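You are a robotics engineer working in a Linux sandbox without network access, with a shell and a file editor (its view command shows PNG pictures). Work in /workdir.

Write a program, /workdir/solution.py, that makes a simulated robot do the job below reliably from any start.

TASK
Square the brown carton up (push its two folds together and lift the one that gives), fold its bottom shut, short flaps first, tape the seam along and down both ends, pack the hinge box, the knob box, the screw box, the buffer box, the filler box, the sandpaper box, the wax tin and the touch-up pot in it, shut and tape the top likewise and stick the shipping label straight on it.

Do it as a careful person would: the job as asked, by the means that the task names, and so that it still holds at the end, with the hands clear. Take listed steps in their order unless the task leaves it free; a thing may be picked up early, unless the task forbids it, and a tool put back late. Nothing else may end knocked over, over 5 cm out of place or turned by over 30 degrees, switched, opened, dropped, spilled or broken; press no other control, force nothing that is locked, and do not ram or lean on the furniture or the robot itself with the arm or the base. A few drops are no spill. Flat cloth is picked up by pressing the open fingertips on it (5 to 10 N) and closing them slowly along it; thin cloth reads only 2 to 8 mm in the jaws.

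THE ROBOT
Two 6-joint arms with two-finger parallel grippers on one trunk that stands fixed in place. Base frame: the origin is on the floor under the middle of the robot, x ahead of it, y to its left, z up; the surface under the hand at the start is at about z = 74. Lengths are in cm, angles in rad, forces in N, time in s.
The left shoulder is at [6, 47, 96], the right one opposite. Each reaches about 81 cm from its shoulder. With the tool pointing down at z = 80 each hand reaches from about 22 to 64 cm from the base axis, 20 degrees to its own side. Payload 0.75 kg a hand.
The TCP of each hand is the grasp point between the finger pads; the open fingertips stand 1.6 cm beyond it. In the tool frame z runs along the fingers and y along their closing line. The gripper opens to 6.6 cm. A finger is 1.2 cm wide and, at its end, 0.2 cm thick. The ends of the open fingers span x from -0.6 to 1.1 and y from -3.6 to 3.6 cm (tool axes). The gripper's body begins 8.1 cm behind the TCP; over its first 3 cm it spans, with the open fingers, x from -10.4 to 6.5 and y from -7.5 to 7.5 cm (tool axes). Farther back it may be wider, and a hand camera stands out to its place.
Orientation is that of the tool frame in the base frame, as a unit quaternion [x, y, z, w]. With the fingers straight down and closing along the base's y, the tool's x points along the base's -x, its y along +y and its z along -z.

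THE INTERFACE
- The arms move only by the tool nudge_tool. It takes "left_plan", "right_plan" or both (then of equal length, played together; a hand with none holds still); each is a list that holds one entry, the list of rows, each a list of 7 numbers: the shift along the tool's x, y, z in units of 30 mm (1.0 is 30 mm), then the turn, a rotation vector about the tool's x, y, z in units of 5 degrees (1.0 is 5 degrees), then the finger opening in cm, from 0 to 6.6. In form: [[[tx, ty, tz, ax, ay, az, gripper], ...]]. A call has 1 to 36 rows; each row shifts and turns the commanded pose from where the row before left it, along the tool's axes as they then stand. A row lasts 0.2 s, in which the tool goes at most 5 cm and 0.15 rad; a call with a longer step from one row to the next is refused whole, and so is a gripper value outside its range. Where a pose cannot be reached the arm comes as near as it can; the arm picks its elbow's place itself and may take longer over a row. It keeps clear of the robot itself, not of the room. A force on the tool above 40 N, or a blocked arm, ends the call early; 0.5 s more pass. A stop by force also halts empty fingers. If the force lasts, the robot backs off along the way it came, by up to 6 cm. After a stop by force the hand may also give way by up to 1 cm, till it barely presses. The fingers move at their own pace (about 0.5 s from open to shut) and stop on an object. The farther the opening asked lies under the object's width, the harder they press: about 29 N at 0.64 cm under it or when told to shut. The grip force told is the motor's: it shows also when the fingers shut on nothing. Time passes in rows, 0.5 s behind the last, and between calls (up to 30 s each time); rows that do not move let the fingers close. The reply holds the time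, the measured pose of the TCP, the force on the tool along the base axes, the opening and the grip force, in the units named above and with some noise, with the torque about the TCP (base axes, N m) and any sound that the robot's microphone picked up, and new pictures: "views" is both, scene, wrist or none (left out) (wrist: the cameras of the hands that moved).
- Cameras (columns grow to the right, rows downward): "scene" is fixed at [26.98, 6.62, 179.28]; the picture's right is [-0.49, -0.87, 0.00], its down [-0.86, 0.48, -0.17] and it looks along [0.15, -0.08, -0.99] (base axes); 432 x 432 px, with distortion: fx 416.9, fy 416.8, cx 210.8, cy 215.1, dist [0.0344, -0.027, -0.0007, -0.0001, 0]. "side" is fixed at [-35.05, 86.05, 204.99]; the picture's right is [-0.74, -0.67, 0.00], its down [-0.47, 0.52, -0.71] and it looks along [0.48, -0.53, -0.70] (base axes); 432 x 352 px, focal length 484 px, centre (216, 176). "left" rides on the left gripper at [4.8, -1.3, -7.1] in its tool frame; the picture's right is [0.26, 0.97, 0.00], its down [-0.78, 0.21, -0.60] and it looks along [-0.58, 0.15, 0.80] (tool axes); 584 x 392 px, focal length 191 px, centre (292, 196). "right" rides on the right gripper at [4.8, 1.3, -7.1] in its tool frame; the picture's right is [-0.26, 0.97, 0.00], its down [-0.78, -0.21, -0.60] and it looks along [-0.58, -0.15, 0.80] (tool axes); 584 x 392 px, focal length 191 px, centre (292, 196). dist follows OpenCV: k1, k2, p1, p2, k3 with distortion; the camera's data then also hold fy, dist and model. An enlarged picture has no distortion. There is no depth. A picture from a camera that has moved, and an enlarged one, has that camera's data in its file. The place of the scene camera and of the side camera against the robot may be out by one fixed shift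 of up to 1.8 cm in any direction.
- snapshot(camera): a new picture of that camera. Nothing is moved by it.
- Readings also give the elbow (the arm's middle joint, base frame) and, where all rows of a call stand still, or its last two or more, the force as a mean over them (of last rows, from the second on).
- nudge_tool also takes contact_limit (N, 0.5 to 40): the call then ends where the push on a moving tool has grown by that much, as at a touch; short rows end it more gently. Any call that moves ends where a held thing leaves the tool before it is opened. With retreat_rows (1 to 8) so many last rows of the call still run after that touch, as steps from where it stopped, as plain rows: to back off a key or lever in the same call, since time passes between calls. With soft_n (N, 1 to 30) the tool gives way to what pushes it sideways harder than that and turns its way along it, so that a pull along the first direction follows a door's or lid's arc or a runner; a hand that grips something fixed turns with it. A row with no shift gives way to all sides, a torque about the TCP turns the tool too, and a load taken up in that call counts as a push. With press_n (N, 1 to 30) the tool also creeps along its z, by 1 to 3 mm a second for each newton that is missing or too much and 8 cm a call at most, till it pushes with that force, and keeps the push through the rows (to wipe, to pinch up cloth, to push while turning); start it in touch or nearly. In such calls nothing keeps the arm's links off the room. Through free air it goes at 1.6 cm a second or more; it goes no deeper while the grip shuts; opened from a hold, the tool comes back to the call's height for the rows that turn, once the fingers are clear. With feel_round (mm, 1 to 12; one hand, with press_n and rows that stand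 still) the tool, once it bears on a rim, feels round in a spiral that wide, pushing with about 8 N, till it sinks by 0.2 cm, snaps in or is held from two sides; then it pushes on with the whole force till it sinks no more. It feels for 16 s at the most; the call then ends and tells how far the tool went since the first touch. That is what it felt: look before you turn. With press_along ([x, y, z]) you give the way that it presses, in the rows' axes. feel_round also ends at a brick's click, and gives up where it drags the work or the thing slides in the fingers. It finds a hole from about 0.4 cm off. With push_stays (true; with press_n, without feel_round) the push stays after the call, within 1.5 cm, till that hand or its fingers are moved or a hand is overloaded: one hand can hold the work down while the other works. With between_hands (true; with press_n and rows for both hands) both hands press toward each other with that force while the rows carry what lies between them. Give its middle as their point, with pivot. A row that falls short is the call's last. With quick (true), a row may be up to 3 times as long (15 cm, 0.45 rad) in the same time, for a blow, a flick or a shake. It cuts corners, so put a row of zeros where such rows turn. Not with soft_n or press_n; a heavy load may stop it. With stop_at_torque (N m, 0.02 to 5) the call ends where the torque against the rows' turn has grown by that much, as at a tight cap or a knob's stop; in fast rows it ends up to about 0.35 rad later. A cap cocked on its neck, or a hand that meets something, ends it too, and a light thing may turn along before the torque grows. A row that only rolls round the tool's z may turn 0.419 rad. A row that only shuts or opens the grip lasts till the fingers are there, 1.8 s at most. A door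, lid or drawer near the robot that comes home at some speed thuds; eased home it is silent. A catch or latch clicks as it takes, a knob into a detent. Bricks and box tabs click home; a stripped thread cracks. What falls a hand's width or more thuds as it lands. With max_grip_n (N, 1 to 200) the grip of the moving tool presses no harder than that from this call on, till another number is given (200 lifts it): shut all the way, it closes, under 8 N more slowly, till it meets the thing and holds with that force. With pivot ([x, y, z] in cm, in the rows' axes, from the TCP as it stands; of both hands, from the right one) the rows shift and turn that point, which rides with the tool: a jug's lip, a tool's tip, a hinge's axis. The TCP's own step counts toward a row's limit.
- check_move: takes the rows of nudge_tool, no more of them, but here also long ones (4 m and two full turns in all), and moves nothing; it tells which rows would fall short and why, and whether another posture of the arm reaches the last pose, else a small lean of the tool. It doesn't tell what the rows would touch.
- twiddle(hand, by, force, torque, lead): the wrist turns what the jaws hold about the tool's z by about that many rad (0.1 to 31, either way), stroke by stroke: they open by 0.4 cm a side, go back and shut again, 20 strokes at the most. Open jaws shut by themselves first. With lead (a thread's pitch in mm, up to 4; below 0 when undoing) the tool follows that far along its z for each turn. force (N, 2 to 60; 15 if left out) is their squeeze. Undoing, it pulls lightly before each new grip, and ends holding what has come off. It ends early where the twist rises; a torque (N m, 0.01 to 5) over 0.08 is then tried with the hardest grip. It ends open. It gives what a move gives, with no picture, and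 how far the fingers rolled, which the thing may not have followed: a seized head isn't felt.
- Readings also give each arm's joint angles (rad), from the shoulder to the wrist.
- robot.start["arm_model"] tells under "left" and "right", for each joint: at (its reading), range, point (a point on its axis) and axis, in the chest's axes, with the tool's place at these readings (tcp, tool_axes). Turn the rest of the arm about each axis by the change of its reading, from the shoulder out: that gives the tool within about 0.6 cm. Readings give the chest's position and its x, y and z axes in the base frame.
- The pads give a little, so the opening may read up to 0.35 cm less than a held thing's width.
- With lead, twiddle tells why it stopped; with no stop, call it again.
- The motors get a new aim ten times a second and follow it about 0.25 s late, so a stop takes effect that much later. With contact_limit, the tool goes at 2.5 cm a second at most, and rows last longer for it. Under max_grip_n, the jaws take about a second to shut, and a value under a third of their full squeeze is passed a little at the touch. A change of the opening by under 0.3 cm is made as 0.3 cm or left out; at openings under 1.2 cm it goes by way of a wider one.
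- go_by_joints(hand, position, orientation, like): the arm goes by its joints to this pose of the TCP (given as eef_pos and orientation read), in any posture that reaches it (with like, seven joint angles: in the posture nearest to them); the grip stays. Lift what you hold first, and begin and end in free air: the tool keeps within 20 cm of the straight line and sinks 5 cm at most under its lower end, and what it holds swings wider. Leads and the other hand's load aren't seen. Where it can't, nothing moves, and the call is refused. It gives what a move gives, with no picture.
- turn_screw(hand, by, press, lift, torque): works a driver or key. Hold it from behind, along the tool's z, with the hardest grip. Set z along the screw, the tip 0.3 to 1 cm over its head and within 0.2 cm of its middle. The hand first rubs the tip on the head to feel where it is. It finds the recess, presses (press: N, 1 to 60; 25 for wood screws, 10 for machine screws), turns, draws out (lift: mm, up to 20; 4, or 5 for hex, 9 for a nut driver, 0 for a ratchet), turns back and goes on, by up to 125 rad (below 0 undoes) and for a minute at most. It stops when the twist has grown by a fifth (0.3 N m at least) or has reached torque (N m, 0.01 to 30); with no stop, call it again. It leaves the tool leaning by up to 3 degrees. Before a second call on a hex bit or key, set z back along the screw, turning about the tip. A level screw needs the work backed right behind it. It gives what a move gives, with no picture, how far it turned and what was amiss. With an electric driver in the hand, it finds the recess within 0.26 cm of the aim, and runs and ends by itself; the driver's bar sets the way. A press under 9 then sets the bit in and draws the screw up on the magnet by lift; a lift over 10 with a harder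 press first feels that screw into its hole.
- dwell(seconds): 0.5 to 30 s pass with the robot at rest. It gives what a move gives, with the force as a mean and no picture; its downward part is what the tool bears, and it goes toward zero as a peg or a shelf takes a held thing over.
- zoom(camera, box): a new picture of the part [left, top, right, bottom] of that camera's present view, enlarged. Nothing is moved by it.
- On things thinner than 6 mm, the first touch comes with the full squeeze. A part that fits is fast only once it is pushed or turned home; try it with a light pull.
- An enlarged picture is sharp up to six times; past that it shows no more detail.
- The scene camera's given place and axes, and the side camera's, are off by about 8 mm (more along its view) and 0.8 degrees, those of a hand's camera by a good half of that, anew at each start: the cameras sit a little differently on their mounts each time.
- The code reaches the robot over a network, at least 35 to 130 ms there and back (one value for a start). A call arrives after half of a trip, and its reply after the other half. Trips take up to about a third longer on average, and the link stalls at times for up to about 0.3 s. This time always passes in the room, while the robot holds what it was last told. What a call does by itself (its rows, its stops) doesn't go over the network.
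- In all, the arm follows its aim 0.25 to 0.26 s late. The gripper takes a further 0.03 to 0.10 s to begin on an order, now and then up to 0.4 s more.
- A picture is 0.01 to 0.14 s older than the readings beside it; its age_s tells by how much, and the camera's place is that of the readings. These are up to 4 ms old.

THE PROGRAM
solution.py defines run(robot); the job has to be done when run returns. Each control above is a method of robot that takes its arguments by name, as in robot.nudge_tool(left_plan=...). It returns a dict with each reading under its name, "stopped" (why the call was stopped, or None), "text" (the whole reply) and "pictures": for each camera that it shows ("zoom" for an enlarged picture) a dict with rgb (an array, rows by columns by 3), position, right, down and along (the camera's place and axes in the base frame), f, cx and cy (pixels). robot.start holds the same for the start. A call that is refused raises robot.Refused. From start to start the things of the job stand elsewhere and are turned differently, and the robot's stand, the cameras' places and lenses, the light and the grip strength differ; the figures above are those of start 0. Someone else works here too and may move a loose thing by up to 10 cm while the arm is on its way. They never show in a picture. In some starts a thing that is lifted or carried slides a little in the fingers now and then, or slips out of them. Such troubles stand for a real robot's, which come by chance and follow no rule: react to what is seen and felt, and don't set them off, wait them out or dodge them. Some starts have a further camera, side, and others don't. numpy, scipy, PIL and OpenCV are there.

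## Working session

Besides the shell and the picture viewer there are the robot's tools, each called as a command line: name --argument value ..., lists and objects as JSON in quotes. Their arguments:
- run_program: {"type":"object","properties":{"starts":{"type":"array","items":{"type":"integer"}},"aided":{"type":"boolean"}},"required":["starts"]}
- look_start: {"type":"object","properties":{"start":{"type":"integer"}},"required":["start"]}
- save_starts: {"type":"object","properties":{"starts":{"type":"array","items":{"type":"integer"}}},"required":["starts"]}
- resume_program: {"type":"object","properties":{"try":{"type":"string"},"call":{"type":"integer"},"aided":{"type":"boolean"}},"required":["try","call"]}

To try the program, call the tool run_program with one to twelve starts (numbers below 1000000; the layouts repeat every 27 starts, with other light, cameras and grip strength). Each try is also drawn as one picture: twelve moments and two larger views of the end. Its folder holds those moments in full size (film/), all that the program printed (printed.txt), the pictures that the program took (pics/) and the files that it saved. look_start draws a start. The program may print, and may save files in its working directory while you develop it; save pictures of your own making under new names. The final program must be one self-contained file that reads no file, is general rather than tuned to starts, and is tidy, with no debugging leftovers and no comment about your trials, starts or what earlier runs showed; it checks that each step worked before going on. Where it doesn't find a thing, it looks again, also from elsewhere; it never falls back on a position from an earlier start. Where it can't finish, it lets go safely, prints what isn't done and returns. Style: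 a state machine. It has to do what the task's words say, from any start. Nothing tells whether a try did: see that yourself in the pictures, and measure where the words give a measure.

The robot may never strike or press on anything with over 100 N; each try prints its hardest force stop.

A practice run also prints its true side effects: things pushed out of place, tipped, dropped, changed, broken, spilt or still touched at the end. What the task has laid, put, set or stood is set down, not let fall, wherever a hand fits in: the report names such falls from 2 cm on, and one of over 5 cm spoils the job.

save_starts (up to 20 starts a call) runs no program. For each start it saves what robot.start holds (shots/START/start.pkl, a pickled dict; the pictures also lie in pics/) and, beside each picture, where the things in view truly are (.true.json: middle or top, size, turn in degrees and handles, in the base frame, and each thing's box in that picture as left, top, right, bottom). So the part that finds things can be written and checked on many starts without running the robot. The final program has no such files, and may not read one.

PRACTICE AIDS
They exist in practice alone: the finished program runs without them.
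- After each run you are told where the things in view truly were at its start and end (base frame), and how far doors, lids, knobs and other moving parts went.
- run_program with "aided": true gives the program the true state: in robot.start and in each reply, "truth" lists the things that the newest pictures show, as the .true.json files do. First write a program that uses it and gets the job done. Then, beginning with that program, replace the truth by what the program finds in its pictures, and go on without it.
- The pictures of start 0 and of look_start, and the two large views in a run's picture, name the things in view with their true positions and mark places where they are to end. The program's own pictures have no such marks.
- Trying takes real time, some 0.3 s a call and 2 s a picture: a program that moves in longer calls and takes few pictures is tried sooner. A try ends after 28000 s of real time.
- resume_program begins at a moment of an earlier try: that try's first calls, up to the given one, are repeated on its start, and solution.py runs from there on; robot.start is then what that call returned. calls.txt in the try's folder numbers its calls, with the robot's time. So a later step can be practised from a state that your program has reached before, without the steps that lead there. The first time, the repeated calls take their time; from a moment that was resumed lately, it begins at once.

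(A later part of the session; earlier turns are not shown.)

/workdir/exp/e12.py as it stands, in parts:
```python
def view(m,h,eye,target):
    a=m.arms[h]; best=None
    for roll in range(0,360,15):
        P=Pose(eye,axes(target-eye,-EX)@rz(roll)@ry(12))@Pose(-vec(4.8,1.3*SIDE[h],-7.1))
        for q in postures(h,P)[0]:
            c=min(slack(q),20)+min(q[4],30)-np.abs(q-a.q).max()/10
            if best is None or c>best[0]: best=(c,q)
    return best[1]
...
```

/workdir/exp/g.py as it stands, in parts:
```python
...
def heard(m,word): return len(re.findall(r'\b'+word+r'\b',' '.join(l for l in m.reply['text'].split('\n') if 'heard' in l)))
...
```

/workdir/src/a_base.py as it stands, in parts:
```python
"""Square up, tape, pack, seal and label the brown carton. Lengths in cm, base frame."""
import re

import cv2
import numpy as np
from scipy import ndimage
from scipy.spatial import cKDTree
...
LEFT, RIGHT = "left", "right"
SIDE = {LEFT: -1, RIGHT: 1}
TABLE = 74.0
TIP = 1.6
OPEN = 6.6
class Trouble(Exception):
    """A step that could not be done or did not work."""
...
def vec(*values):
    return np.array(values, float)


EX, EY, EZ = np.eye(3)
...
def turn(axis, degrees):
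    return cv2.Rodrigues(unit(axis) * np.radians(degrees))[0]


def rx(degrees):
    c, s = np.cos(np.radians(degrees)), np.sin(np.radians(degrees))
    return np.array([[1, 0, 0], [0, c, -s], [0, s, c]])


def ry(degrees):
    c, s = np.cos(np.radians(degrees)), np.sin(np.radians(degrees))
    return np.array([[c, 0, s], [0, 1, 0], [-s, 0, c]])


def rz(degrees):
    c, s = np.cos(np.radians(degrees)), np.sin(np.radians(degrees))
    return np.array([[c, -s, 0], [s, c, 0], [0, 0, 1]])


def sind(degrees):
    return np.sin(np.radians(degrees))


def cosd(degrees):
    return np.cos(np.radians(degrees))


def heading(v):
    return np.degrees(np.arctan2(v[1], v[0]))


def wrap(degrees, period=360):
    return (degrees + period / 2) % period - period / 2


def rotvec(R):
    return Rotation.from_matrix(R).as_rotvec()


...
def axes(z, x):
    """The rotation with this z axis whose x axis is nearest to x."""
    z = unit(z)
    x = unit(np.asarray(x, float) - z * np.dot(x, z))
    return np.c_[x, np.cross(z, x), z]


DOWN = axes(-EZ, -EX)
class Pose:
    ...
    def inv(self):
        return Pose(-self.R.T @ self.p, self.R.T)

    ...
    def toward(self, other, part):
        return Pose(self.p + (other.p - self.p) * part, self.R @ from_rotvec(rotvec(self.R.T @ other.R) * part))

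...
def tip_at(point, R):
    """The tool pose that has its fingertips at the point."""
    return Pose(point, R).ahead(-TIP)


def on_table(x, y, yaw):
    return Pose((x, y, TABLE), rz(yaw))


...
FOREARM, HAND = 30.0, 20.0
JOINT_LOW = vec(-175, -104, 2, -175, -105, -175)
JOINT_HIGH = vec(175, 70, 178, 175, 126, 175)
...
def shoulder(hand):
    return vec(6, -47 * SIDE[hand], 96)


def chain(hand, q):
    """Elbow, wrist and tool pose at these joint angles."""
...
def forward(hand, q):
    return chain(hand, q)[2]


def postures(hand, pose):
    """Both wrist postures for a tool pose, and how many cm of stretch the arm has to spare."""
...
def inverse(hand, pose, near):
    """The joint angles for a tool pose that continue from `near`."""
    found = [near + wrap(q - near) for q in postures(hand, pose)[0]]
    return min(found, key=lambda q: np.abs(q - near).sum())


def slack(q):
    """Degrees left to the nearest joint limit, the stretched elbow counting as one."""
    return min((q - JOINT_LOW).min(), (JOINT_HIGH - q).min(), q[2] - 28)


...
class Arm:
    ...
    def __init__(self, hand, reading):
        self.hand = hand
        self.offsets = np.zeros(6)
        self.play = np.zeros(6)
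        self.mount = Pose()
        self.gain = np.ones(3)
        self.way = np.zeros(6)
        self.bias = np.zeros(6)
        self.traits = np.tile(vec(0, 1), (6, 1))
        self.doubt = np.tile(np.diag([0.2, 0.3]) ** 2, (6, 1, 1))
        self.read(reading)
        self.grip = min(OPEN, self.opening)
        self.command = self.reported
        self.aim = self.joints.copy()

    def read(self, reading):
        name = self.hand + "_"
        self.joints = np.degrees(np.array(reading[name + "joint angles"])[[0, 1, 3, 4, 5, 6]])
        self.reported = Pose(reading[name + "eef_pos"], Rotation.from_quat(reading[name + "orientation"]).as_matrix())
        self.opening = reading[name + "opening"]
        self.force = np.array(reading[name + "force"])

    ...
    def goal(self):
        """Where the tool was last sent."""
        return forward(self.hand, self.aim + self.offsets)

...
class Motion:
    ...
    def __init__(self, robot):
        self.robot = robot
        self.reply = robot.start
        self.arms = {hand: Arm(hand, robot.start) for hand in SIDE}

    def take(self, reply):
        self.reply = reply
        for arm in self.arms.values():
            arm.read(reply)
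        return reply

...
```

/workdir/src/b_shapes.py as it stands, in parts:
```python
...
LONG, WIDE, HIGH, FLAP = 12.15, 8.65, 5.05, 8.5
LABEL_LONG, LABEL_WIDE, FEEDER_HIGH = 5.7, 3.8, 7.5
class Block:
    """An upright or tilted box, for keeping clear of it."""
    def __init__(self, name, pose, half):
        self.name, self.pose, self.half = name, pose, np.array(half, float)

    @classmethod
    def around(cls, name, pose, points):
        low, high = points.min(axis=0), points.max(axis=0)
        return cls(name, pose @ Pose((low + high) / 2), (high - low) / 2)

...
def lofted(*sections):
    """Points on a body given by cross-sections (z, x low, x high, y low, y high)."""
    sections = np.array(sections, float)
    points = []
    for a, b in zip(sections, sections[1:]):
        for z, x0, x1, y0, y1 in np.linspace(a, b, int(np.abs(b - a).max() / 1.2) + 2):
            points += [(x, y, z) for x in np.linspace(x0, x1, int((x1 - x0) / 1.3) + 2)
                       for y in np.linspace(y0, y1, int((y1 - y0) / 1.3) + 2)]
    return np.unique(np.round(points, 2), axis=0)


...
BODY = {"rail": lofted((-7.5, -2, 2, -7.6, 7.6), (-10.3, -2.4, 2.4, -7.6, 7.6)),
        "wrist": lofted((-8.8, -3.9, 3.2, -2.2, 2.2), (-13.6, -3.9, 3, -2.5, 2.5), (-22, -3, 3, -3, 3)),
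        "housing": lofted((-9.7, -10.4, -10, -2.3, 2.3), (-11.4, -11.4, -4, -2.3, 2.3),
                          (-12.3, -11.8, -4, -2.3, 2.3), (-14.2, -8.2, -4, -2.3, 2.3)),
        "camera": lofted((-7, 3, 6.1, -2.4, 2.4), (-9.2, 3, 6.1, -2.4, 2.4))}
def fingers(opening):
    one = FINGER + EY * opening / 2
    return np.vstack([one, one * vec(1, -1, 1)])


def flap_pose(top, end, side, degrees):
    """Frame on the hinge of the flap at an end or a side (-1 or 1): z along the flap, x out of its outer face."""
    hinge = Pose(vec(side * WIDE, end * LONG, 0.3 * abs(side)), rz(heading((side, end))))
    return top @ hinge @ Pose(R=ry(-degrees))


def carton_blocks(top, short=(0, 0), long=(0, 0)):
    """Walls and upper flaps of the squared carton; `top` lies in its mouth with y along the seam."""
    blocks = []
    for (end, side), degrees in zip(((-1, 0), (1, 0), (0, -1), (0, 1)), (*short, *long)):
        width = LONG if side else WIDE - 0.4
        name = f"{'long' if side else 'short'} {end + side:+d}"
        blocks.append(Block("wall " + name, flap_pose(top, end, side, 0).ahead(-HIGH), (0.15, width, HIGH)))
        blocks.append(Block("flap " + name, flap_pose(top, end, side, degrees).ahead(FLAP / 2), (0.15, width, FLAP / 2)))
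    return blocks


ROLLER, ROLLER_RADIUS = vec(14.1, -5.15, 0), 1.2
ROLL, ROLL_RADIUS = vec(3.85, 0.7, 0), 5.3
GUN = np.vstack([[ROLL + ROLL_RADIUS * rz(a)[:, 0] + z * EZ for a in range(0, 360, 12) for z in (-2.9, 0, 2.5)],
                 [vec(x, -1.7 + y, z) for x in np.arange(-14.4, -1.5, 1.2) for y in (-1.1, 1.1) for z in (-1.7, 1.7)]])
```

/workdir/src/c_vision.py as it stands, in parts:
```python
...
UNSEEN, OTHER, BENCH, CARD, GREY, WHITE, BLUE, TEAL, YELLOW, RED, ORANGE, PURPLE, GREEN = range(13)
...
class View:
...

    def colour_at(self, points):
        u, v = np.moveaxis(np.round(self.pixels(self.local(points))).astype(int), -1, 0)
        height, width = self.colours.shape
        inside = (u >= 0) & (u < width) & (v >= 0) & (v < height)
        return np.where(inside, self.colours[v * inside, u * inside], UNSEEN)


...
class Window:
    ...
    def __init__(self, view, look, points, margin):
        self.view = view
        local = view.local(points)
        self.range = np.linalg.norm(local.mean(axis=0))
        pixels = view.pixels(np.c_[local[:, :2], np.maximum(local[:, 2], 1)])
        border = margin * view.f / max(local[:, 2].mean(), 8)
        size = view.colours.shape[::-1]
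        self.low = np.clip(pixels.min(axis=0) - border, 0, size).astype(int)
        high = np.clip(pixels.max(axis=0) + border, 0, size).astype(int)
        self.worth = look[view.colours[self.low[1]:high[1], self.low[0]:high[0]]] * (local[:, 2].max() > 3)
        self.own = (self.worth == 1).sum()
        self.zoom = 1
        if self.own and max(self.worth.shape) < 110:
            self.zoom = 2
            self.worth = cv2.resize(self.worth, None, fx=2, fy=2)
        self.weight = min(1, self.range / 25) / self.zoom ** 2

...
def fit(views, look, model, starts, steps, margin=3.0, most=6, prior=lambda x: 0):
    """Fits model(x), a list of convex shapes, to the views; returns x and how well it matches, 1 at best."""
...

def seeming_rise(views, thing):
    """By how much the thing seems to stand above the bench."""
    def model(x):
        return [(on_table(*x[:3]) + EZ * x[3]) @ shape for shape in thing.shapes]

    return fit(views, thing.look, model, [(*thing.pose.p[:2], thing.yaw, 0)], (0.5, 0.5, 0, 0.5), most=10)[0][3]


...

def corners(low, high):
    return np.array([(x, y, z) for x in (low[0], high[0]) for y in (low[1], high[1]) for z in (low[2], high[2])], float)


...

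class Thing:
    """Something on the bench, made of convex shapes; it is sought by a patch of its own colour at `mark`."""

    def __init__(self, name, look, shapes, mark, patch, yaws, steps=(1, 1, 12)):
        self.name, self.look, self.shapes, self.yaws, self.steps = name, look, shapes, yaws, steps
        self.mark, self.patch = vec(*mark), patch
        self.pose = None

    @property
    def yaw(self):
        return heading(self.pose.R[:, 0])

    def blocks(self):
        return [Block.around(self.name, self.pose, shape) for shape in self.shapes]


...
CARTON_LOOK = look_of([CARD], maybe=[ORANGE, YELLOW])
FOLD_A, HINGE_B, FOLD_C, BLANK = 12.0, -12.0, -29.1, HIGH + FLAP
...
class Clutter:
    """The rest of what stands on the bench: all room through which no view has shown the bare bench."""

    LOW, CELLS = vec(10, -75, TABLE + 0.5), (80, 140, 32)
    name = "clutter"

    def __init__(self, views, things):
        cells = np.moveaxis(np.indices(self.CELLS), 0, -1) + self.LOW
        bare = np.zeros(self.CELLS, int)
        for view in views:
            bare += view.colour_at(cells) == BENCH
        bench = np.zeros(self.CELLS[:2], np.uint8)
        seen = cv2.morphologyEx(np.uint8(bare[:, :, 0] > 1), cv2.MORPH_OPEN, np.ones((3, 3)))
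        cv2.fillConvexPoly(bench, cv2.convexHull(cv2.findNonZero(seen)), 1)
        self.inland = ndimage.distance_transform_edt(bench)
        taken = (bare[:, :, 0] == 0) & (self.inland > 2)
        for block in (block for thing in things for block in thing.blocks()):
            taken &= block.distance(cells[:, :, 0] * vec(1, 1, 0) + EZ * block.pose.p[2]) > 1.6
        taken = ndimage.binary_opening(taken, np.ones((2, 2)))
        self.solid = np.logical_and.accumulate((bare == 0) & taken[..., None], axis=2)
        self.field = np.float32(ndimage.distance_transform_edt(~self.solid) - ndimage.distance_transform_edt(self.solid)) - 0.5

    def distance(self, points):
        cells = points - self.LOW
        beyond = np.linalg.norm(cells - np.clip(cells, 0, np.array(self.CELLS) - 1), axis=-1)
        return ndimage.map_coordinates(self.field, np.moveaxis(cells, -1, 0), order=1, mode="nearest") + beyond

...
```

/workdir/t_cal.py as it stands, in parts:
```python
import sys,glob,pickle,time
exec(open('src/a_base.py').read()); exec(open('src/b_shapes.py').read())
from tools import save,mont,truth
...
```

```bash
cd /workdir && python3 - <<'E'
s=open('src/b_shapes.py').read()
a=s.index('def flap_pose(')
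head=s[:a]
head=head.replace('''        self.name, self.pose, self.half = name, pose, np.array(half, float)
''','''        self.name, self.pose, self.half = name, pose, np.array(half, float)
        self.low, self.high = pose.p - abs(pose.R) @ self.half, pose.p + abs(pose.R) @ self.half
''')
head=head.replace('''    def distance(self, points):
        out = np.abs(self.pose.inv() @ points) - self.half
''','''    def distance(self, points):
        out = np.abs((points - self.pose.p) @ self.pose.R) - self.half
''')
head=head.replace('''    return np.vstack([one, one * vec(1, -1, 1)])
''','''    return np.vstack([one, one * vec(1, -1, 1)])


@lru_cache
def hull(opening):
    """Points on the whole hand."""
    return np.vstack([fingers(opening), *BODY.values()])


def corners(low, high):
    return np.array([(x, y, z) for x in (low[0], high[0]) for y in (low[1], high[1]) for z in (low[2], high[2])], float)


def drum(centre, radius, low, high):
    return np.array([centre + radius * rz(a)[:, 0] + z * EZ for a in range(0, 360, 20) for z in (low, high)])
''')
head=head.replace('''            points += [(x, y, z) for x in np.linspace(x0, x1, int((x1 - x0) / 1.3) + 2)
                       for y in np.linspace(y0, y1, int((y1 - y0) / 1.3) + 2)]''','''            points += [(x, y, z) for x in np.linspace(x0, x1, int((x1 - x0) / 1.3) + 2)
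                       for y in np.linspace(y0, y1, int((y1 - y0) / 1.3) + 2)
                       if x in (x0, x1) or y in (y0, y1) or z == sections[0, 0]]''').replace("Points on a body given","Points on the skin of a body given")
s=head+'''def flap_pose(top, end, side, degrees):
    """Frame on the hinge of the flap at an end or a side (-1 or 1): z along the flap, x out of its outer face."""
    hinge = Pose(vec(side * WIDE, end * LONG, 0.3 * abs(side)), rz(heading((side, end))))
    return top @ hinge @ Pose(R=ry(-degrees))


LYING, BOTTOM_UP, UPRIGHT = "lying", "bottom up", "upright"


class Carton:
    """The opened carton. `top` lies in the mouth that is worked on, z out of it, y along the seam, square to
    the long wall at +x. `flaps` are the angles at that mouth: the short ones at -y and +y, the long at -x and +x."""

    def __init__(self, stance, x, y, yaw, shear=0.0, *flaps):
        self.stance, self.shear, self.flaps = stance, shear, tuple(flaps or (0, 0, 0, 0))
        self.values = vec(x, y, yaw, shear, *self.flaps)
        self.depth = 2 * HIGH + FLAP * (stance != UPRIGHT)
        self.foot = on_table(x, y, yaw)
        self.top = self.foot + EZ * (self.depth + 0.1 * (stance == UPRIGHT))
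        if stance == LYING:
            self.top = self.foot @ Pose((-HIGH, 0, WIDE * (2 * cosd(shear) - 1)), ry(-90))

    def folded(self, *flaps):
        return Carton(self.stance, *self.values[:4], *flaps)

    def panels(self):
        """The corners of the four walls and the four flaps."""
        back = np.array([(WIDE, -LONG, 0), (WIDE, LONG, 0)])
        front = back + 2 * WIDE * vec(-cosd(self.shear), sind(self.shear), 0)
        edges = np.array([(front[0], back[0]), (back[1], front[1]), (front[1], front[0]), back])
        along = edges[:, 1] - edges[:, 0]
        inward = np.cross(EZ, along) / np.linalg.norm(along, axis=1, keepdims=True)
        angles = np.array(self.flaps)[:, None]
        hinges = edges + 0.3 * EZ * vec(0, 0, 1, 1)[:, None, None]
        tips = hinges + FLAP * (inward * sind(angles) + EZ * cosd(angles))[:, None]
        walls = np.concatenate([edges, edges - EZ * self.depth], axis=1)
        return self.top @ np.concatenate([walls, np.concatenate([hinges, tips], axis=1)])

    def shapes(self):
        panels = self.panels()
        return [*panels, *([panels[:2, 2:].reshape(-1, 3)] if self.stance == UPRIGHT else [])]

    def blocks(self):
        return [Block("carton", Pose((b + c) / 2, axes(c - a, b - a)),
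                      (np.linalg.norm(b - a) / 2, 0.15, np.linalg.norm(c - a) / 2)) for a, b, c, _ in self.panels()]

    def points(self):
        u, v = np.mgrid[0:1:9j, 0:1:7j].reshape(2, -1, 1)
        return np.vstack([a + u * (b - a) + v * (c - a) for a, b, c, _ in self.panels()])


ROLLER = vec(14.1, -5.15, 0)
ROLL, ROLL_RADIUS = vec(3.85, 0.7, 0), 5.3
GUN_HIGH = 2.9
GUN = np.vstack([drum(ROLL, ROLL_RADIUS, -2.9, 2.5), drum(ROLL, ROLL_RADIUS, -1, 1), drum(ROLLER, 1.2, -2.6, 2.6),
                 [vec(x, -1.7 + y, z) for x in np.arange(-15, -1.5, 1.2) for y in (-1.1, 1.1) for z in (-1.7, 1.7)]])
'''
open('src/b_shapes.py','w').write(s)
s=open('src/a_base.py').read()
s=s.replace("import re\n","import re\nfrom collections import Counter\nfrom functools import lru_cache\nfrom itertools import product\n")
s=s.replace('''        self.reply = robot.start
''','''        self.reply = robot.start
        self.heard = Counter()
''').replace('''        self.reply = reply
''','''        self.reply = reply
        self.heard.update(re.findall(r"\\w+", " ".join(re.findall(r"heard:(.*)", reply["text"]))))
''')
s=s.replace('''        self.mount = Pose()
''','''        self.mount = Pose()
        self.load = None
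''')
s=s.replace('''def rotvec(R):''','''def ramp(value, start, end):
    return np.clip((value - start) / (end - start), 0, 1)


def rotvec(R):''')
open('src/a_base.py','w').write(s)
s=open('src/c_vision.py').read()
a=s.index('def corners('); b=s.index('class Thing:'); s=s[:a]+s[b:]
s=s.replace('''    def __init__(self, views, things):
        cells''','''    def __init__(self, views, things):
        cells''').replace('''    LOW, CELLS = vec(10, -75, TABLE + 0.5), (80, 140, 32)
    name = "clutter"
''','''    CELLS = (80, 140, 32)
    name, low, high = "clutter", vec(10, -75, TABLE + 0.5), vec(90, 65, TABLE + 32)
''').replace("self.LOW","self.low")
s=s.replace('''            bare += view.colour_at(cells) == BENCH
''','''            bare += view.colour_at(cells, cv2.morphologyEx(np.uint8(view.colours == BENCH), cv2.MORPH_OPEN, np.ones((3, 3))))
''').replace('''    def colour_at(self, points):
''','''    def colour_at(self, points, colours=None):
        colours = self.colours if colours is None else colours
''').replace("height, width = self.colours.shape","height, width = colours.shape").replace("self.colours[v * inside, u * inside]","colours[v * inside, u * inside]")
s=s.replace('''def seeming_rise(''','''def refit(views, thing):
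    """The thing's pose near where it was last seen, and how well it matches there."""
    def model(x):
        pose = on_table(*x)
        return [pose @ shape for shape in thing.shapes]

    x, match = fit(views, thing.look, model, [(*thing.pose.p[:2], thing.yaw)], np.array(thing.steps) * 0.6)
    return on_table(*x), match


def fit_carton(views, guesses, loose=(12, 12, 12, 12)):
    """The carton that fits best, from guesses of one stance; `loose` tells how unsure its flaps' angles are."""
    stance, expected = guesses[0].stance, guesses[0].values
    steps = vec(2, 2, 6, 6 * (stance != UPRIGHT), *loose)
    x, match = fit(views, CARTON_LOOK, lambda x: Carton(stance, *x).shapes(), [guess.values for guess in guesses], steps,
                   margin=9, prior=lambda x: 15 * (((x - expected)[3:] / (steps[3:] + 1)) ** 2).sum())
    return Carton(stance, *x), match


def seeming_rise(''')
open('src/c_vision.py','w').write(s)
E
cat > src/d_plan.py <<'E'


# ---------------------------------------------------------------- rating ways

BENCH_TOP = Block("bench", Pose((70, 0, TABLE - 4)), (48, 100, 4))
STAND = Block("robot's stand", Pose((0, 0, 70)), (15.5, 70, 13.5))
SLEEVE = 3.2 * np.vstack([np.eye(3), -np.eye(3)])
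PLENTY = 4.0


def clearance(points, obstacles):
    """The least distance of the points from the obstacles, PLENTY at most."""
    low, high, least = points.min(axis=0) - PLENTY, points.max(axis=0) + PLENTY, PLENTY
    for obstacle in obstacles:
        if (obstacle.low < high).all() and (obstacle.high > low).all():
            near = points[((points > obstacle.low - least) & (points < obstacle.high + least)).all(axis=1)]
            least = max(-1, min(least, obstacle.distance(near).min(initial=PLENTY)))
    return least


def arm_points(hand, q, opening, load=None):
    elbow, wrist, tool = chain(hand, q)
    forearm = (np.linspace(elbow, wrist, 9)[:, None] + SLEEVE).reshape(-1, 3)
    return np.vstack([tool @ hull(opening), forearm, *([] if load is None else [tool @ load])])


def arm_blocks(arm):
    elbow, wrist, tool = chain(arm.hand, arm.q)
    parts = [fingers(arm.grip), *BODY.values(), *([] if arm.load is None else [arm.load])]
    forearm = Block("other arm", Pose((elbow + wrist) / 2, axes(wrist - elbow, EZ + 0.1 * EX)), (3.5, 3.5, FOREARM / 2))
    return [forearm] + [Block.around("other arm", tool, part) for part in parts]


def ease(q):
    """Degrees left before the arm is at a limit, stretched, folded or straight in its wrist."""
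    return min(slack(q), abs(q[4]) - 12, 165 - q[2], q[2] - 36)


def soft(share):
    """A merit that is full at 1 and falls steeply under 0.3."""
    return min(share, 1) - 4 * max(0.3 - share, 0)


def rate(hand, poses, opening=0, obstacles=(), posture=0, enough=1.5):
    """The merit of a row of tool poses, 2 at best and under 0 if the arm or the room hardly allow them."""
    path = [postures(hand, poses[0])[0][posture]]
    for pose in poses[1:]:
        path.append(inverse(hand, pose, path[-1]))
    least = min(map(ease, path))
    if least < -3:
        return 5 * least / 8 - 6
    room = min(clearance(arm_points(hand, q, opening), obstacles) for q in path) if obstacles else PLENTY
    merits = soft(least / 8), soft(room / enough)
    return sum(merits) if min(merits) > 0 else min(merits) + min(max(merits), 0)


def best_of(options, merit):
    """The highest merit among the options, and that option."""
    return max(((merit(*option), option) for option in options), key=lambda pair: pair[0])


def joint_line(*stops):
    path = []
    for a, b in zip(stops, stops[1:]):
        path += list(np.linspace(a, b, int(np.max(np.abs(b - a) / vec(4, 4, 5, 7, 7, 8))) + 2)[1:])
    return path


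def raised(hand, q, height):
    """The posture with the wrist at least so high and the tool turned the same."""
    _, wrist, tool = chain(hand, q)
    out = wrist - shoulder(hand)
    up = max(out[2], height - shoulder(hand)[2])
    inward = min(1, np.sqrt(max(56 ** 2 - up ** 2, 0)) / np.hypot(*out[:2]))
    return np.clip(inverse(hand, tool + (np.r_[out[:2] * inward, up] - out), q), JOINT_LOW + 5, JOINT_HIGH - 5)


def route(arm, goal, obstacles):
    """A path of joint angles to the goal that keeps clear of the obstacles."""
    hand, start = arm.hand, arm.aim + arm.offsets

    def room(q):
        return clearance(arm_points(hand, q, arm.grip, arm.load), obstacles)

    def shortfall(path):
        ends = [forward(hand, q).p for q in (start, goal)]
        for q in path:
            away = [np.linalg.norm(forward(hand, q).p - end) for end in ends]
            yield min(2.2, *(have - 0.3 + cm / 6 for have, cm in zip(end_room, away))) - room(q)

    def detours():
        yield []
        for height in (104, 110, 116, 123, 130):
            up, down = raised(hand, start, height), raised(hand, goal, height)
            yield from ([up], [down], [up, down])
        dice = np.random.default_rng(0)
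        for _ in range(120):
            height = dice.uniform(105, 132)
            middle = start + (goal - start) * dice.uniform(0, 1, 6) + dice.normal(0, 1, 6) * vec(14, 10, 12, 12, 14, 0)
            yield [raised(hand, q, height) for q in (start, np.clip(middle, JOINT_LOW + 8, JOINT_HIGH - 15), goal)]

    end_room, least, best = (room(start), room(goal)), np.inf, None
    for stops in detours():
        path, worst = joint_line(start, *stops, goal), 0
        for lack in shortfall(path):
            worst = max(worst, lack)
            if worst >= least:
                break
        else:
            least, best = worst, path
            if worst == 0:
                break
    if least > 2:
        raise Trouble(f"the {hand} arm has no free way")
    return best


# ---------------------------------------------------------------- looking

def stance(x, y, z, head, pitch, roll=0):
    return tip_at((x, y, z), rz(head) @ ry(-pitch) @ DOWN @ rz(roll))


SURVEY = [(stance(31, 15, 103, -30, -5), stance(31, -15, 103, 30, -5)),
          (stance(34, 32, 106, 5, 0), stance(36, -42, 102, -10, 0)),
          (stance(47, 28, 106, -70, 35, -45), stance(48, -36, 104, 80, 35, 50)),
          (stance(55, 17, 99, -10, 18), stance(58, -26, 99, 10, 18)),
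          (stance(44, 13, 95, 25, 8), stance(44, -14, 95, -25, 8)),
          (stance(30, 14, 92, -15, 50), stance(30, -14, 92, 15, 50)),
          (stance(24, 20, 112, 25, 30, 40), stance(24, -20, 112, -25, 30, -40)),
          (stance(38, 11, 110, -75, 30), stance(38, -11, 110, 75, 30))]
PARKED = {hand: stance(28, -33 * side, 110, 50 * side, 0) for hand, side in SIDE.items()}
LENS, CLEAR_VIEW = vec(4.8, 0, -7.1), 9


def vantage(arm, target, eyes, obstacles):
    """The merit and pose of the best way to have the target in clear view from one of these places."""
    def pose(eye, roll):
        R = axes(target - eye, shoulder(arm.hand) - eye - 20 * EZ) @ rz(roll) @ ry(CLEAR_VIEW)
        return Pose(eye - R @ LENS, R)

    def merit(eye, roll):
        change = np.abs(postures(arm.hand, pose(eye, roll))[0][0] - arm.q).max()
        return rate(arm.hand, [pose(eye, roll)], OPEN, obstacles, enough=PLENTY) - change / 400

    value, option = best_of(product(eyes, range(-90, 91, 30)), merit)
    return value, pose(*option)


def eyes_above(hand, target, distance):
    home = heading(shoulder(hand) - target)
    return [target + rz(home + aside) @ ry(lean) @ EZ * distance for lean in (10, 30, 50) for aside in (-40, 0, 40)]


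# ---------------------------------------------------------------- squaring and standing up

STOP_UNTIL, OVERBEND = 72, 146


class Squaring:
    """The left fingers stop fold A while the right ones take fold C between them and lead it up and over.
    On the way the carton is drawn `pull` toward the robot and pushed `shift` to the right."""

    def __init__(self, blank, pull, shift, x=0.0):
        self.blank, self.pull, self.shift, self.x = blank, pull, shift, x
        self.stop_style, self.fork_style = (28, 0), (4.0, 0)

    def frame(self, angle):
        return self.blank @ Pose((-self.pull * ramp(angle, 4, 12), -self.shift * ramp(angle, 14, 56), 0))

    def carton(self, angle):
        frame = self.frame(angle)
        return Carton(LYING, *(frame @ vec(0, -2 * WIDE * cosd(angle), 0))[:2], heading(frame.R[:, 0]), 90 - angle)

    def stop(self, angle, out=0.0):
        tilt, pitch = self.stop_style
        return self.frame(angle) @ tip_at((self.x, FOLD_A + 0.1 + out, -0.3), ry(-pitch) @ rx(-max(tilt, angle - 43)) @ DOWN)

    def fork(self, angle, out=0.0):
        gap, pitch = self.fork_style
        tilt = np.interp(angle, (0, 40, 90, 150), (np.degrees(np.arcsin(1.75 / gap)), 36, 30, 10))
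        inner = gap / cosd(tilt) if angle + tilt < 90 else gap * (cosd(tilt) + sind(tilt) * cosd(angle) / sind(angle))
        up = np.interp(angle, (0, 10, 60, 150), (1.8, 1.2, -0.3, -0.3))
        tip = vec(self.x, HINGE_B - 16.7 * cosd(angle) + inner - out, 17.3 * sind(angle) + up)
        R = ry(-pitch) @ rx(tilt) @ DOWN
        return self.frame(angle) @ tip_at(tip - R[:, 1] * gap / 2, R)

    def stop_way(self):
        return [self.stop(0, 0.8) + 7 * EZ, self.stop(0, 0.8), *map(self.stop, (12, 30, 45, 56, STOP_UNTIL))]

    def fork_way(self):
        return [self.fork(0, 1.2) + 7 * EZ, self.fork(0, 1.2), *map(self.fork, (12, 30, 56, 90, 120, OVERBEND))]

    def sweep(self):
        return np.vstack([self.carton(angle).points() for angle in (12, 20, 28, 40, 60, 90, 120, OVERBEND + 4)])

    def choose_styles(self, obstacles):
        def left(*style):
            self.stop_style = style
            return rate(LEFT, self.stop_way(), 0, obstacles, enough=1.2) + style[0] / 200 - style[1] / 100

        def right(*style):
            self.fork_style = style
            return rate(RIGHT, self.fork_way(), style[0], obstacles) - style[0] / 40 - style[1] / 100

        a, self.stop_style = best_of(product((4, 14, 24), (0, 15)), left)
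        b, self.fork_style = best_of(product((4.0, 6.0), (0, 12, 24)), right)
        return min(a, b) + (a + b) / 4


def plan_squaring(blank, obstacles):
    def place(pull, shift):
        plan = Squaring(blank, pull, shift)
        x, y, _ = plan.frame(90).p
        return 1.5 * soft(clearance(plan.sweep(), obstacles) / 1.5) - abs(x - 40) / 25 - abs(y + 8) / 25 - abs(pull) / 12 - shift / 60

    places = sorted(((place(*option), option) for option in product((0, 3, 6), range(0, 19, 3))), reverse=True)[:4]
    plans = [(merit, Squaring(blank, *option, x)) for merit, option in places for x in (0, -3.3, 3.3)]
    return max(((merit + plan.choose_styles(obstacles) - abs(plan.x) / 20, plan) for merit, plan in plans), key=lambda pair: pair[0])


def end_tool(hand, tilt):
    """The tool closing across the seam, tilted from straight down to point away from this hand's end."""
    return axes((0, SIDE[hand] * sind(tilt), -cosd(tilt)), (0, -SIDE[hand], 0))


class Standing:
    """The left hand pinches the upper long flap of the lying carton and stands the carton on its other flaps."""

    MIDDLE = Pose((0, 0, -HIGH))

    def __init__(self, carton, goal, swing, lift, early):
        self.carton, self.goal, self.lift, self.early = carton, goal, lift, early
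        self.pinch = Pose((WIDE, 1, 7.4), end_tool(LEFT, swing))
        bend = flap_pose(Pose(), 0, 1, -12) @ flap_pose(Pose(), 0, 1, 0).inv()
        self.pinch, self.held = Pose(self.pinch.p, bend.R @ self.pinch.R), bend @ self.pinch

    def approach(self):
        grasp = self.carton.top @ self.pinch
        return [grasp + self.carton.foot.R @ vec(-4.5, 2.5, 0.4), grasp]

    def tops(self):
        first, last = self.carton.top @ self.MIDDLE + self.lift * EZ, self.goal.top @ self.MIDDLE + 5 * EZ
        return [Pose(first.toward(last, min(1, part * self.early)).p, first.toward(last, part).R) @ self.MIDDLE.inv()
                for part in np.linspace(0, 1, 11)]

    def carry(self):
        return [top @ self.held for top in self.tops()]

    def merit(self, obstacles):
        body = self.carton.top.inv() @ self.carton.points()
        room = min(clearance(top @ body, obstacles) for top in self.tops())
        return min(rate(LEFT, [*self.approach(), *self.carry(), self.goal.top @ self.pinch], 4, obstacles), 2 * soft(room / 2.5))


def plan_standing(carton, work, obstacles):
    def plan(swing, lift, early, yaw):
        return Standing(carton, Carton(BOTTOM_UP, *work.p[:2], yaw), swing, lift, early)

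    merit, option = best_of(product((35, 25, 45, 55), (10, 13), (1, 2.5), (45, 35)),
                            lambda *o: plan(*o).merit(obstacles) - abs(o[0] - 35) / 100 - o[1] / 100 - o[2] / 50 + o[3] / 100)
    return merit, plan(*option)


# ---------------------------------------------------------------- flaps and tape

SHORT_ARC = [(6 * sind(a) - 0.3 * cosd(a), 6 * cosd(a) + 0.2 * sind(a)) for a in range(0, 61, 10)] + \
            [(5.3, 2), (5.3, 1), (5.2, 0), (4.8, -1), (4.3, -2.5), (3.6, -4)]


def short_pusher(carton, hand, inward, up, gap=6.4, squared=0.0):
    """The inner fingertip so far in from this hand's short flap's hinge; the outer finger straddles the wall."""
    side = SIDE[hand]
    hinge = Pose((WIDE, -side * LONG, 0), rz(-carton.shear * (1 - squared))) @ Pose((-WIDE, 0, 0), rz(90 - 90 * side))
    return carton.top @ hinge @ tip_at((2.5, inward - gap / 2, up), ry(-15) @ DOWN)


def long_pusher(top, hand, angle, out=0.0, radius=6.3, shift=(0, 0, 0)):
    """The open fingertips on this hand's long flap."""
    side = -SIDE[hand]
    flap = flap_pose(top, 0, side, angle)
    tilt, twist = (45, np.interp(angle, (0, 80), (-28, 0))) if hand == LEFT else (33, 0)
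    R = turn(flap.R[:, 0], twist) @ top.R @ rz(90 + 90 * side) @ ry(-tilt) @ DOWN
    return tip_at(flap @ vec(0.5 + out, 0, radius) + top.R @ shift, R)


def seam_holder(top, up):
    """The open left hand, a finger on each long flap."""
    return top @ tip_at((0, 7, up), end_tool(LEFT, 35))


GUN_GRIP = Pose((-4.1, -1.7, GUN_HIGH - 0.55), DOWN @ rz(180))
GUN_HANGING = Pose((-4.6, -1.7, -0.7), axes((0.78, 0, -0.625), (0.6, 0, 0.8)))
TAPE_CELLS, ROLLER_OFF = 13, vec(-0.3, -0.6, 0.7)


def gun_at(top, y, z, lean):
    """The gun with its roller on the seam at y and z, its handle leaning toward +y."""
    R = rx(-lean) @ np.c_[-EZ, -EY, -EX]
    return top @ Pose(vec(0, y, z) + ROLLER_OFF - R @ ROLLER, R)


def plan_gun_grip(gun, obstacles):
    def grip(twist, pitch):
        return Pose(GUN_GRIP.p, ry(-pitch) @ rz(twist) @ GUN_GRIP.R)

    merit, option = best_of(product((0, -6, 6, -12, 12), (0, -8, 8)), lambda twist, pitch: rate(
        RIGHT, [gun @ grip(twist, pitch) + up for up in (vec(0, 0, 0), 5 * EZ, gun.R @ vec(-4, 0, 14))], 5, obstacles)
        - abs(twist) / 20 - abs(pitch) / 30)
    return merit, grip(*option)


def plan_tape_start(top, hanging, obstacles):
    """How far the gun may lean out at the first end wall."""
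    def merit(lean):
        guns = [gun_at(top, -15.3, z, lean) for z in (-4, 0)]
        room = min(clearance(gun @ GUN, obstacles) for gun in guns)
        return min(rate(RIGHT, [gun @ hanging for gun in guns], 2, obstacles), 2 * soft(room / 1.5)) - lean / 100

    return best_of(product((-40, -35, -30, -25)), merit)[1][0]


# ---------------------------------------------------------------- turning over

def squeezers(bottom, out, aslant=0.0, steep=0.0):
    """Both hands on the end walls; `bottom` lies in the taped bottom, z toward the top."""
    poses = {}
    for hand, swing, pitch in ((LEFT, 41 * aslant, 25 * steep - 12 * aslant), (RIGHT, 19 * aslant, 22 * steep)):
        side, lean = SIDE[hand], rx(-SIDE[hand] * pitch) @ rz(swing)
        up = EZ * 2.5 * (1 if pitch >= 0 else -1)
        tip = vec(0, -side * (LONG + out + 0.5 * abs(sind(swing))), 6.4) + up - lean @ up
        poses[hand] = bottom @ tip_at(tip, lean @ axes((0, side, 0), EX))
    return poses


def needed_room(work, packing):
    """Points that the carton and the hands pass just over the bench once the carton stands."""
    outline = np.mgrid[-1:1:13j, -1:1:17j, 0:1:1j].reshape(3, -1).T * vec(WIDE, LONG, 0) + 1.5 * EZ
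    points = [work.toward(packing, part) @ outline for part in np.linspace(0, 1, 8)]
    points += [pose @ hull(5) for out in (0, 3) for pose in squeezers(packing, out, 0, 1).values()]
    points = np.vstack(points)
    return points[points[:, 2] < TABLE + 6]


# ---------------------------------------------------------------- goods

SLOTS = {"hinge box": (3.5, 0), "knob box": (-3.5, 0), "screw box": (3.5, 7.7), "buffer box": (3.5, -7.7),
         "filler box": (-3.5, -7.2), "sandpaper box": (-3.5, 7.2), "wax tin": (-3.2, 0), "touch-up pot": (3.2, 0)}
FLOOR, HOVER = 0.6, 6.0


def item_grip(item, pitch, yaw=0.0):
    """The tool in the item's frame, closing across its width."""
    R = rz(yaw) @ ry(-pitch) @ DOWN
    return Pose((0, 0, max(0.6, item.height - 2.3) + TIP * cosd(pitch) + 0.3 * abs(sind(pitch))), R) + R[:, 0] * -0.25


def wide_for(item, spare=2.2):
    return round(min(OPEN, item.width + spare), 1)


def pick_options(item, obstacles):
    """For each hand and pitch, the best way to take the item: its merit, the hand, the pitch and the yaw."""
    period = 15 if item.round else 90 if item.length < item.width + 0.5 else 180
    yaws = [(yaw, off) for yaw in range(0, 360, period) for off in ((0,) if item.round else (0, -12, 12, -24, 24))]
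    for hand, pitch in product(SIDE, range(-42, 49, 6)):
        def merit(yaw, off):
            grasp = item.pose @ item_grip(item, pitch, yaw + off)
            return rate(hand, [grasp, grasp + HOVER * EZ], wide_for(item), obstacles, enough=1.2) - abs(off) / 25

        value, (yaw, off) = best_of(yaws, merit)
        if value > -1:
            yield value - abs(pitch) / 80, hand, pitch, yaw + off


def in_slot(foot, item, slot, facing, lean, nod):
    """The held item's frame at its slot; it leans so that the hand stays between the flaps."""
    x, y, z = slot
    R = ry(-np.sign(x) * lean) @ rz(-90 * facing) @ ry(-nod)
    return foot @ Pose((x, y, z + item.width / 2 * sind(lean) + item.length / 2 * abs(sind(nod))), R)


def way_into(foot, hand, slot, release):
    """Tool poses from over the carton's flaps down to the release."""
    over = Pose(foot @ vec(0, slot[1] * 0.3, 24), release.R)
    for _ in range(10):
        if ease(postures(hand, over)[0][0]) < 4:
            over = Pose(over.p, turn(np.cross(EZ, shoulder(hand) - over.p), 4) @ over.R)
    return [over, release + (9.5 - slot[2]) * EZ, release]


def plan_packing(item, carton, slot, obstacles):
    """The merit, the pick (hand, pitch, yaw) and the way of holding at the slot (facing, lean, nod)."""
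    def place(hand, pitch, facing, lean, nod):
        release = in_slot(carton.foot, item, slot, facing, lean, nod) @ item_grip(item, pitch)
        return rate(hand, [release, release + 5 * EZ, release + 10 * EZ], wide_for(item, 1.2), obstacles, enough=0.9) \
            - abs(nod) / 25 - lean / 100

    found = (-np.inf, None, None)
    for merit, hand, pitch, yaw in sorted(pick_options(item, obstacles), reverse=True):
        if 2 * merit + 1.8 < found[0]:
            break
        value, style = best_of(product((1, -1), (11, 15, 19, 23), (0, -8, 8, -14, 14)), lambda *o: place(hand, pitch, *o))
        found = max(found, (merit + value + min(merit, value), (hand, pitch, yaw), style), key=lambda one: one[0])
    return found


def plan_setting_aside(item, busy, clutter, obstacles):
    """The merit, the pick and the held item's frame at a free place, away from the `busy` points."""
    places = np.mgrid[24:70:1.5, -62:60:1.5, TABLE + 1:TABLE + 2].reshape(3, -1).T
    free = np.min([cKDTree(busy[:, :2]).query(places[:, :2])[0] + 0.5, clutter.margin(places) + 1,
                   *(obstacle.distance(places) for obstacle in obstacles)], axis=0) - np.hypot(item.length, item.width) / 2

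    found = (-np.inf, None, None)
    for merit, hand, pitch, yaw in sorted(pick_options(item, obstacles), reverse=True)[:8]:
        stretch = np.linalg.norm((places - shoulder(hand))[:, :2], axis=1)
        liking = 1.5 * np.minimum(free / 2.5, 1) - np.maximum(stretch - 52, 0) / 14 - np.maximum(26 - stretch, 0) / 10
        liking[free < 0.3] = -np.inf
        for _ in range(5):
            k = liking.argmax()
            if liking[k] == -np.inf:
                break
            spot, outward = places[k, :2], heading(places[k] - shoulder(hand))

            def place(aside):
                release = on_table(*spot, outward + aside) @ item_grip(item, pitch)
                return rate(hand, [release, release + HOVER * EZ], wide_for(item), obstacles) - abs(wrap(aside, 180)) / 150

            value, (aside,) = best_of(product(range(-180, 180, 30)), place)
            found = max(found, (merit + value + min(merit, value) + liking[k], (hand, pitch, yaw), on_table(*spot, outward + aside)),
                        key=lambda one: one[0])
            liking[np.linalg.norm(places - places[k], axis=1) < 5] = -np.inf
    return found


# ---------------------------------------------------------------- the label

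LABEL_WAY = [(15, 6, 1.2), (15, 4.3, 1.2), (17, 3, 0.55), (21, 1.5, 0.1), (25, 0.5, 0)]


def label_tool(sheet, swing, pitch, up=0.0, ahead=0.0):
    """The tool that pinches the free end of a label lying at `sheet`."""
    return sheet @ tip_at((1.5 - LABEL_LONG + ahead, 0, up), rz(swing) @ ry(pitch) @ axes(EX, EY))


def label_place(top):
    return top @ Pose((3.8, 0, 0.3), rz(-90))


def plan_label(label, top, obstacles, carton):
    """The merit, and the swing and pitch at which the right hand takes the label."""
    sheet = label + FEEDER_HIGH * EZ

    def merit(swing, pitch):
        pinch = label_tool(sheet, swing, pitch)
        back = sheet.R @ rz(swing) @ -EX
        laying = [label_tool(label_place(top), swing, *step) for step in LABEL_WAY[::4]]
        return min(rate(RIGHT, [pinch + 3.5 * back, pinch, pinch + 4 * back + 11 * EZ], 2.5, obstacles + carton, 1, 1.0),
                   rate(RIGHT, laying, 0, obstacles, 1)) - abs(swing) / 80 - abs(pitch - 15) / 50

    return best_of(product(range(-30, 51, 10), (15, 21, 27)), merit)
E
```

```text
(no output)
```

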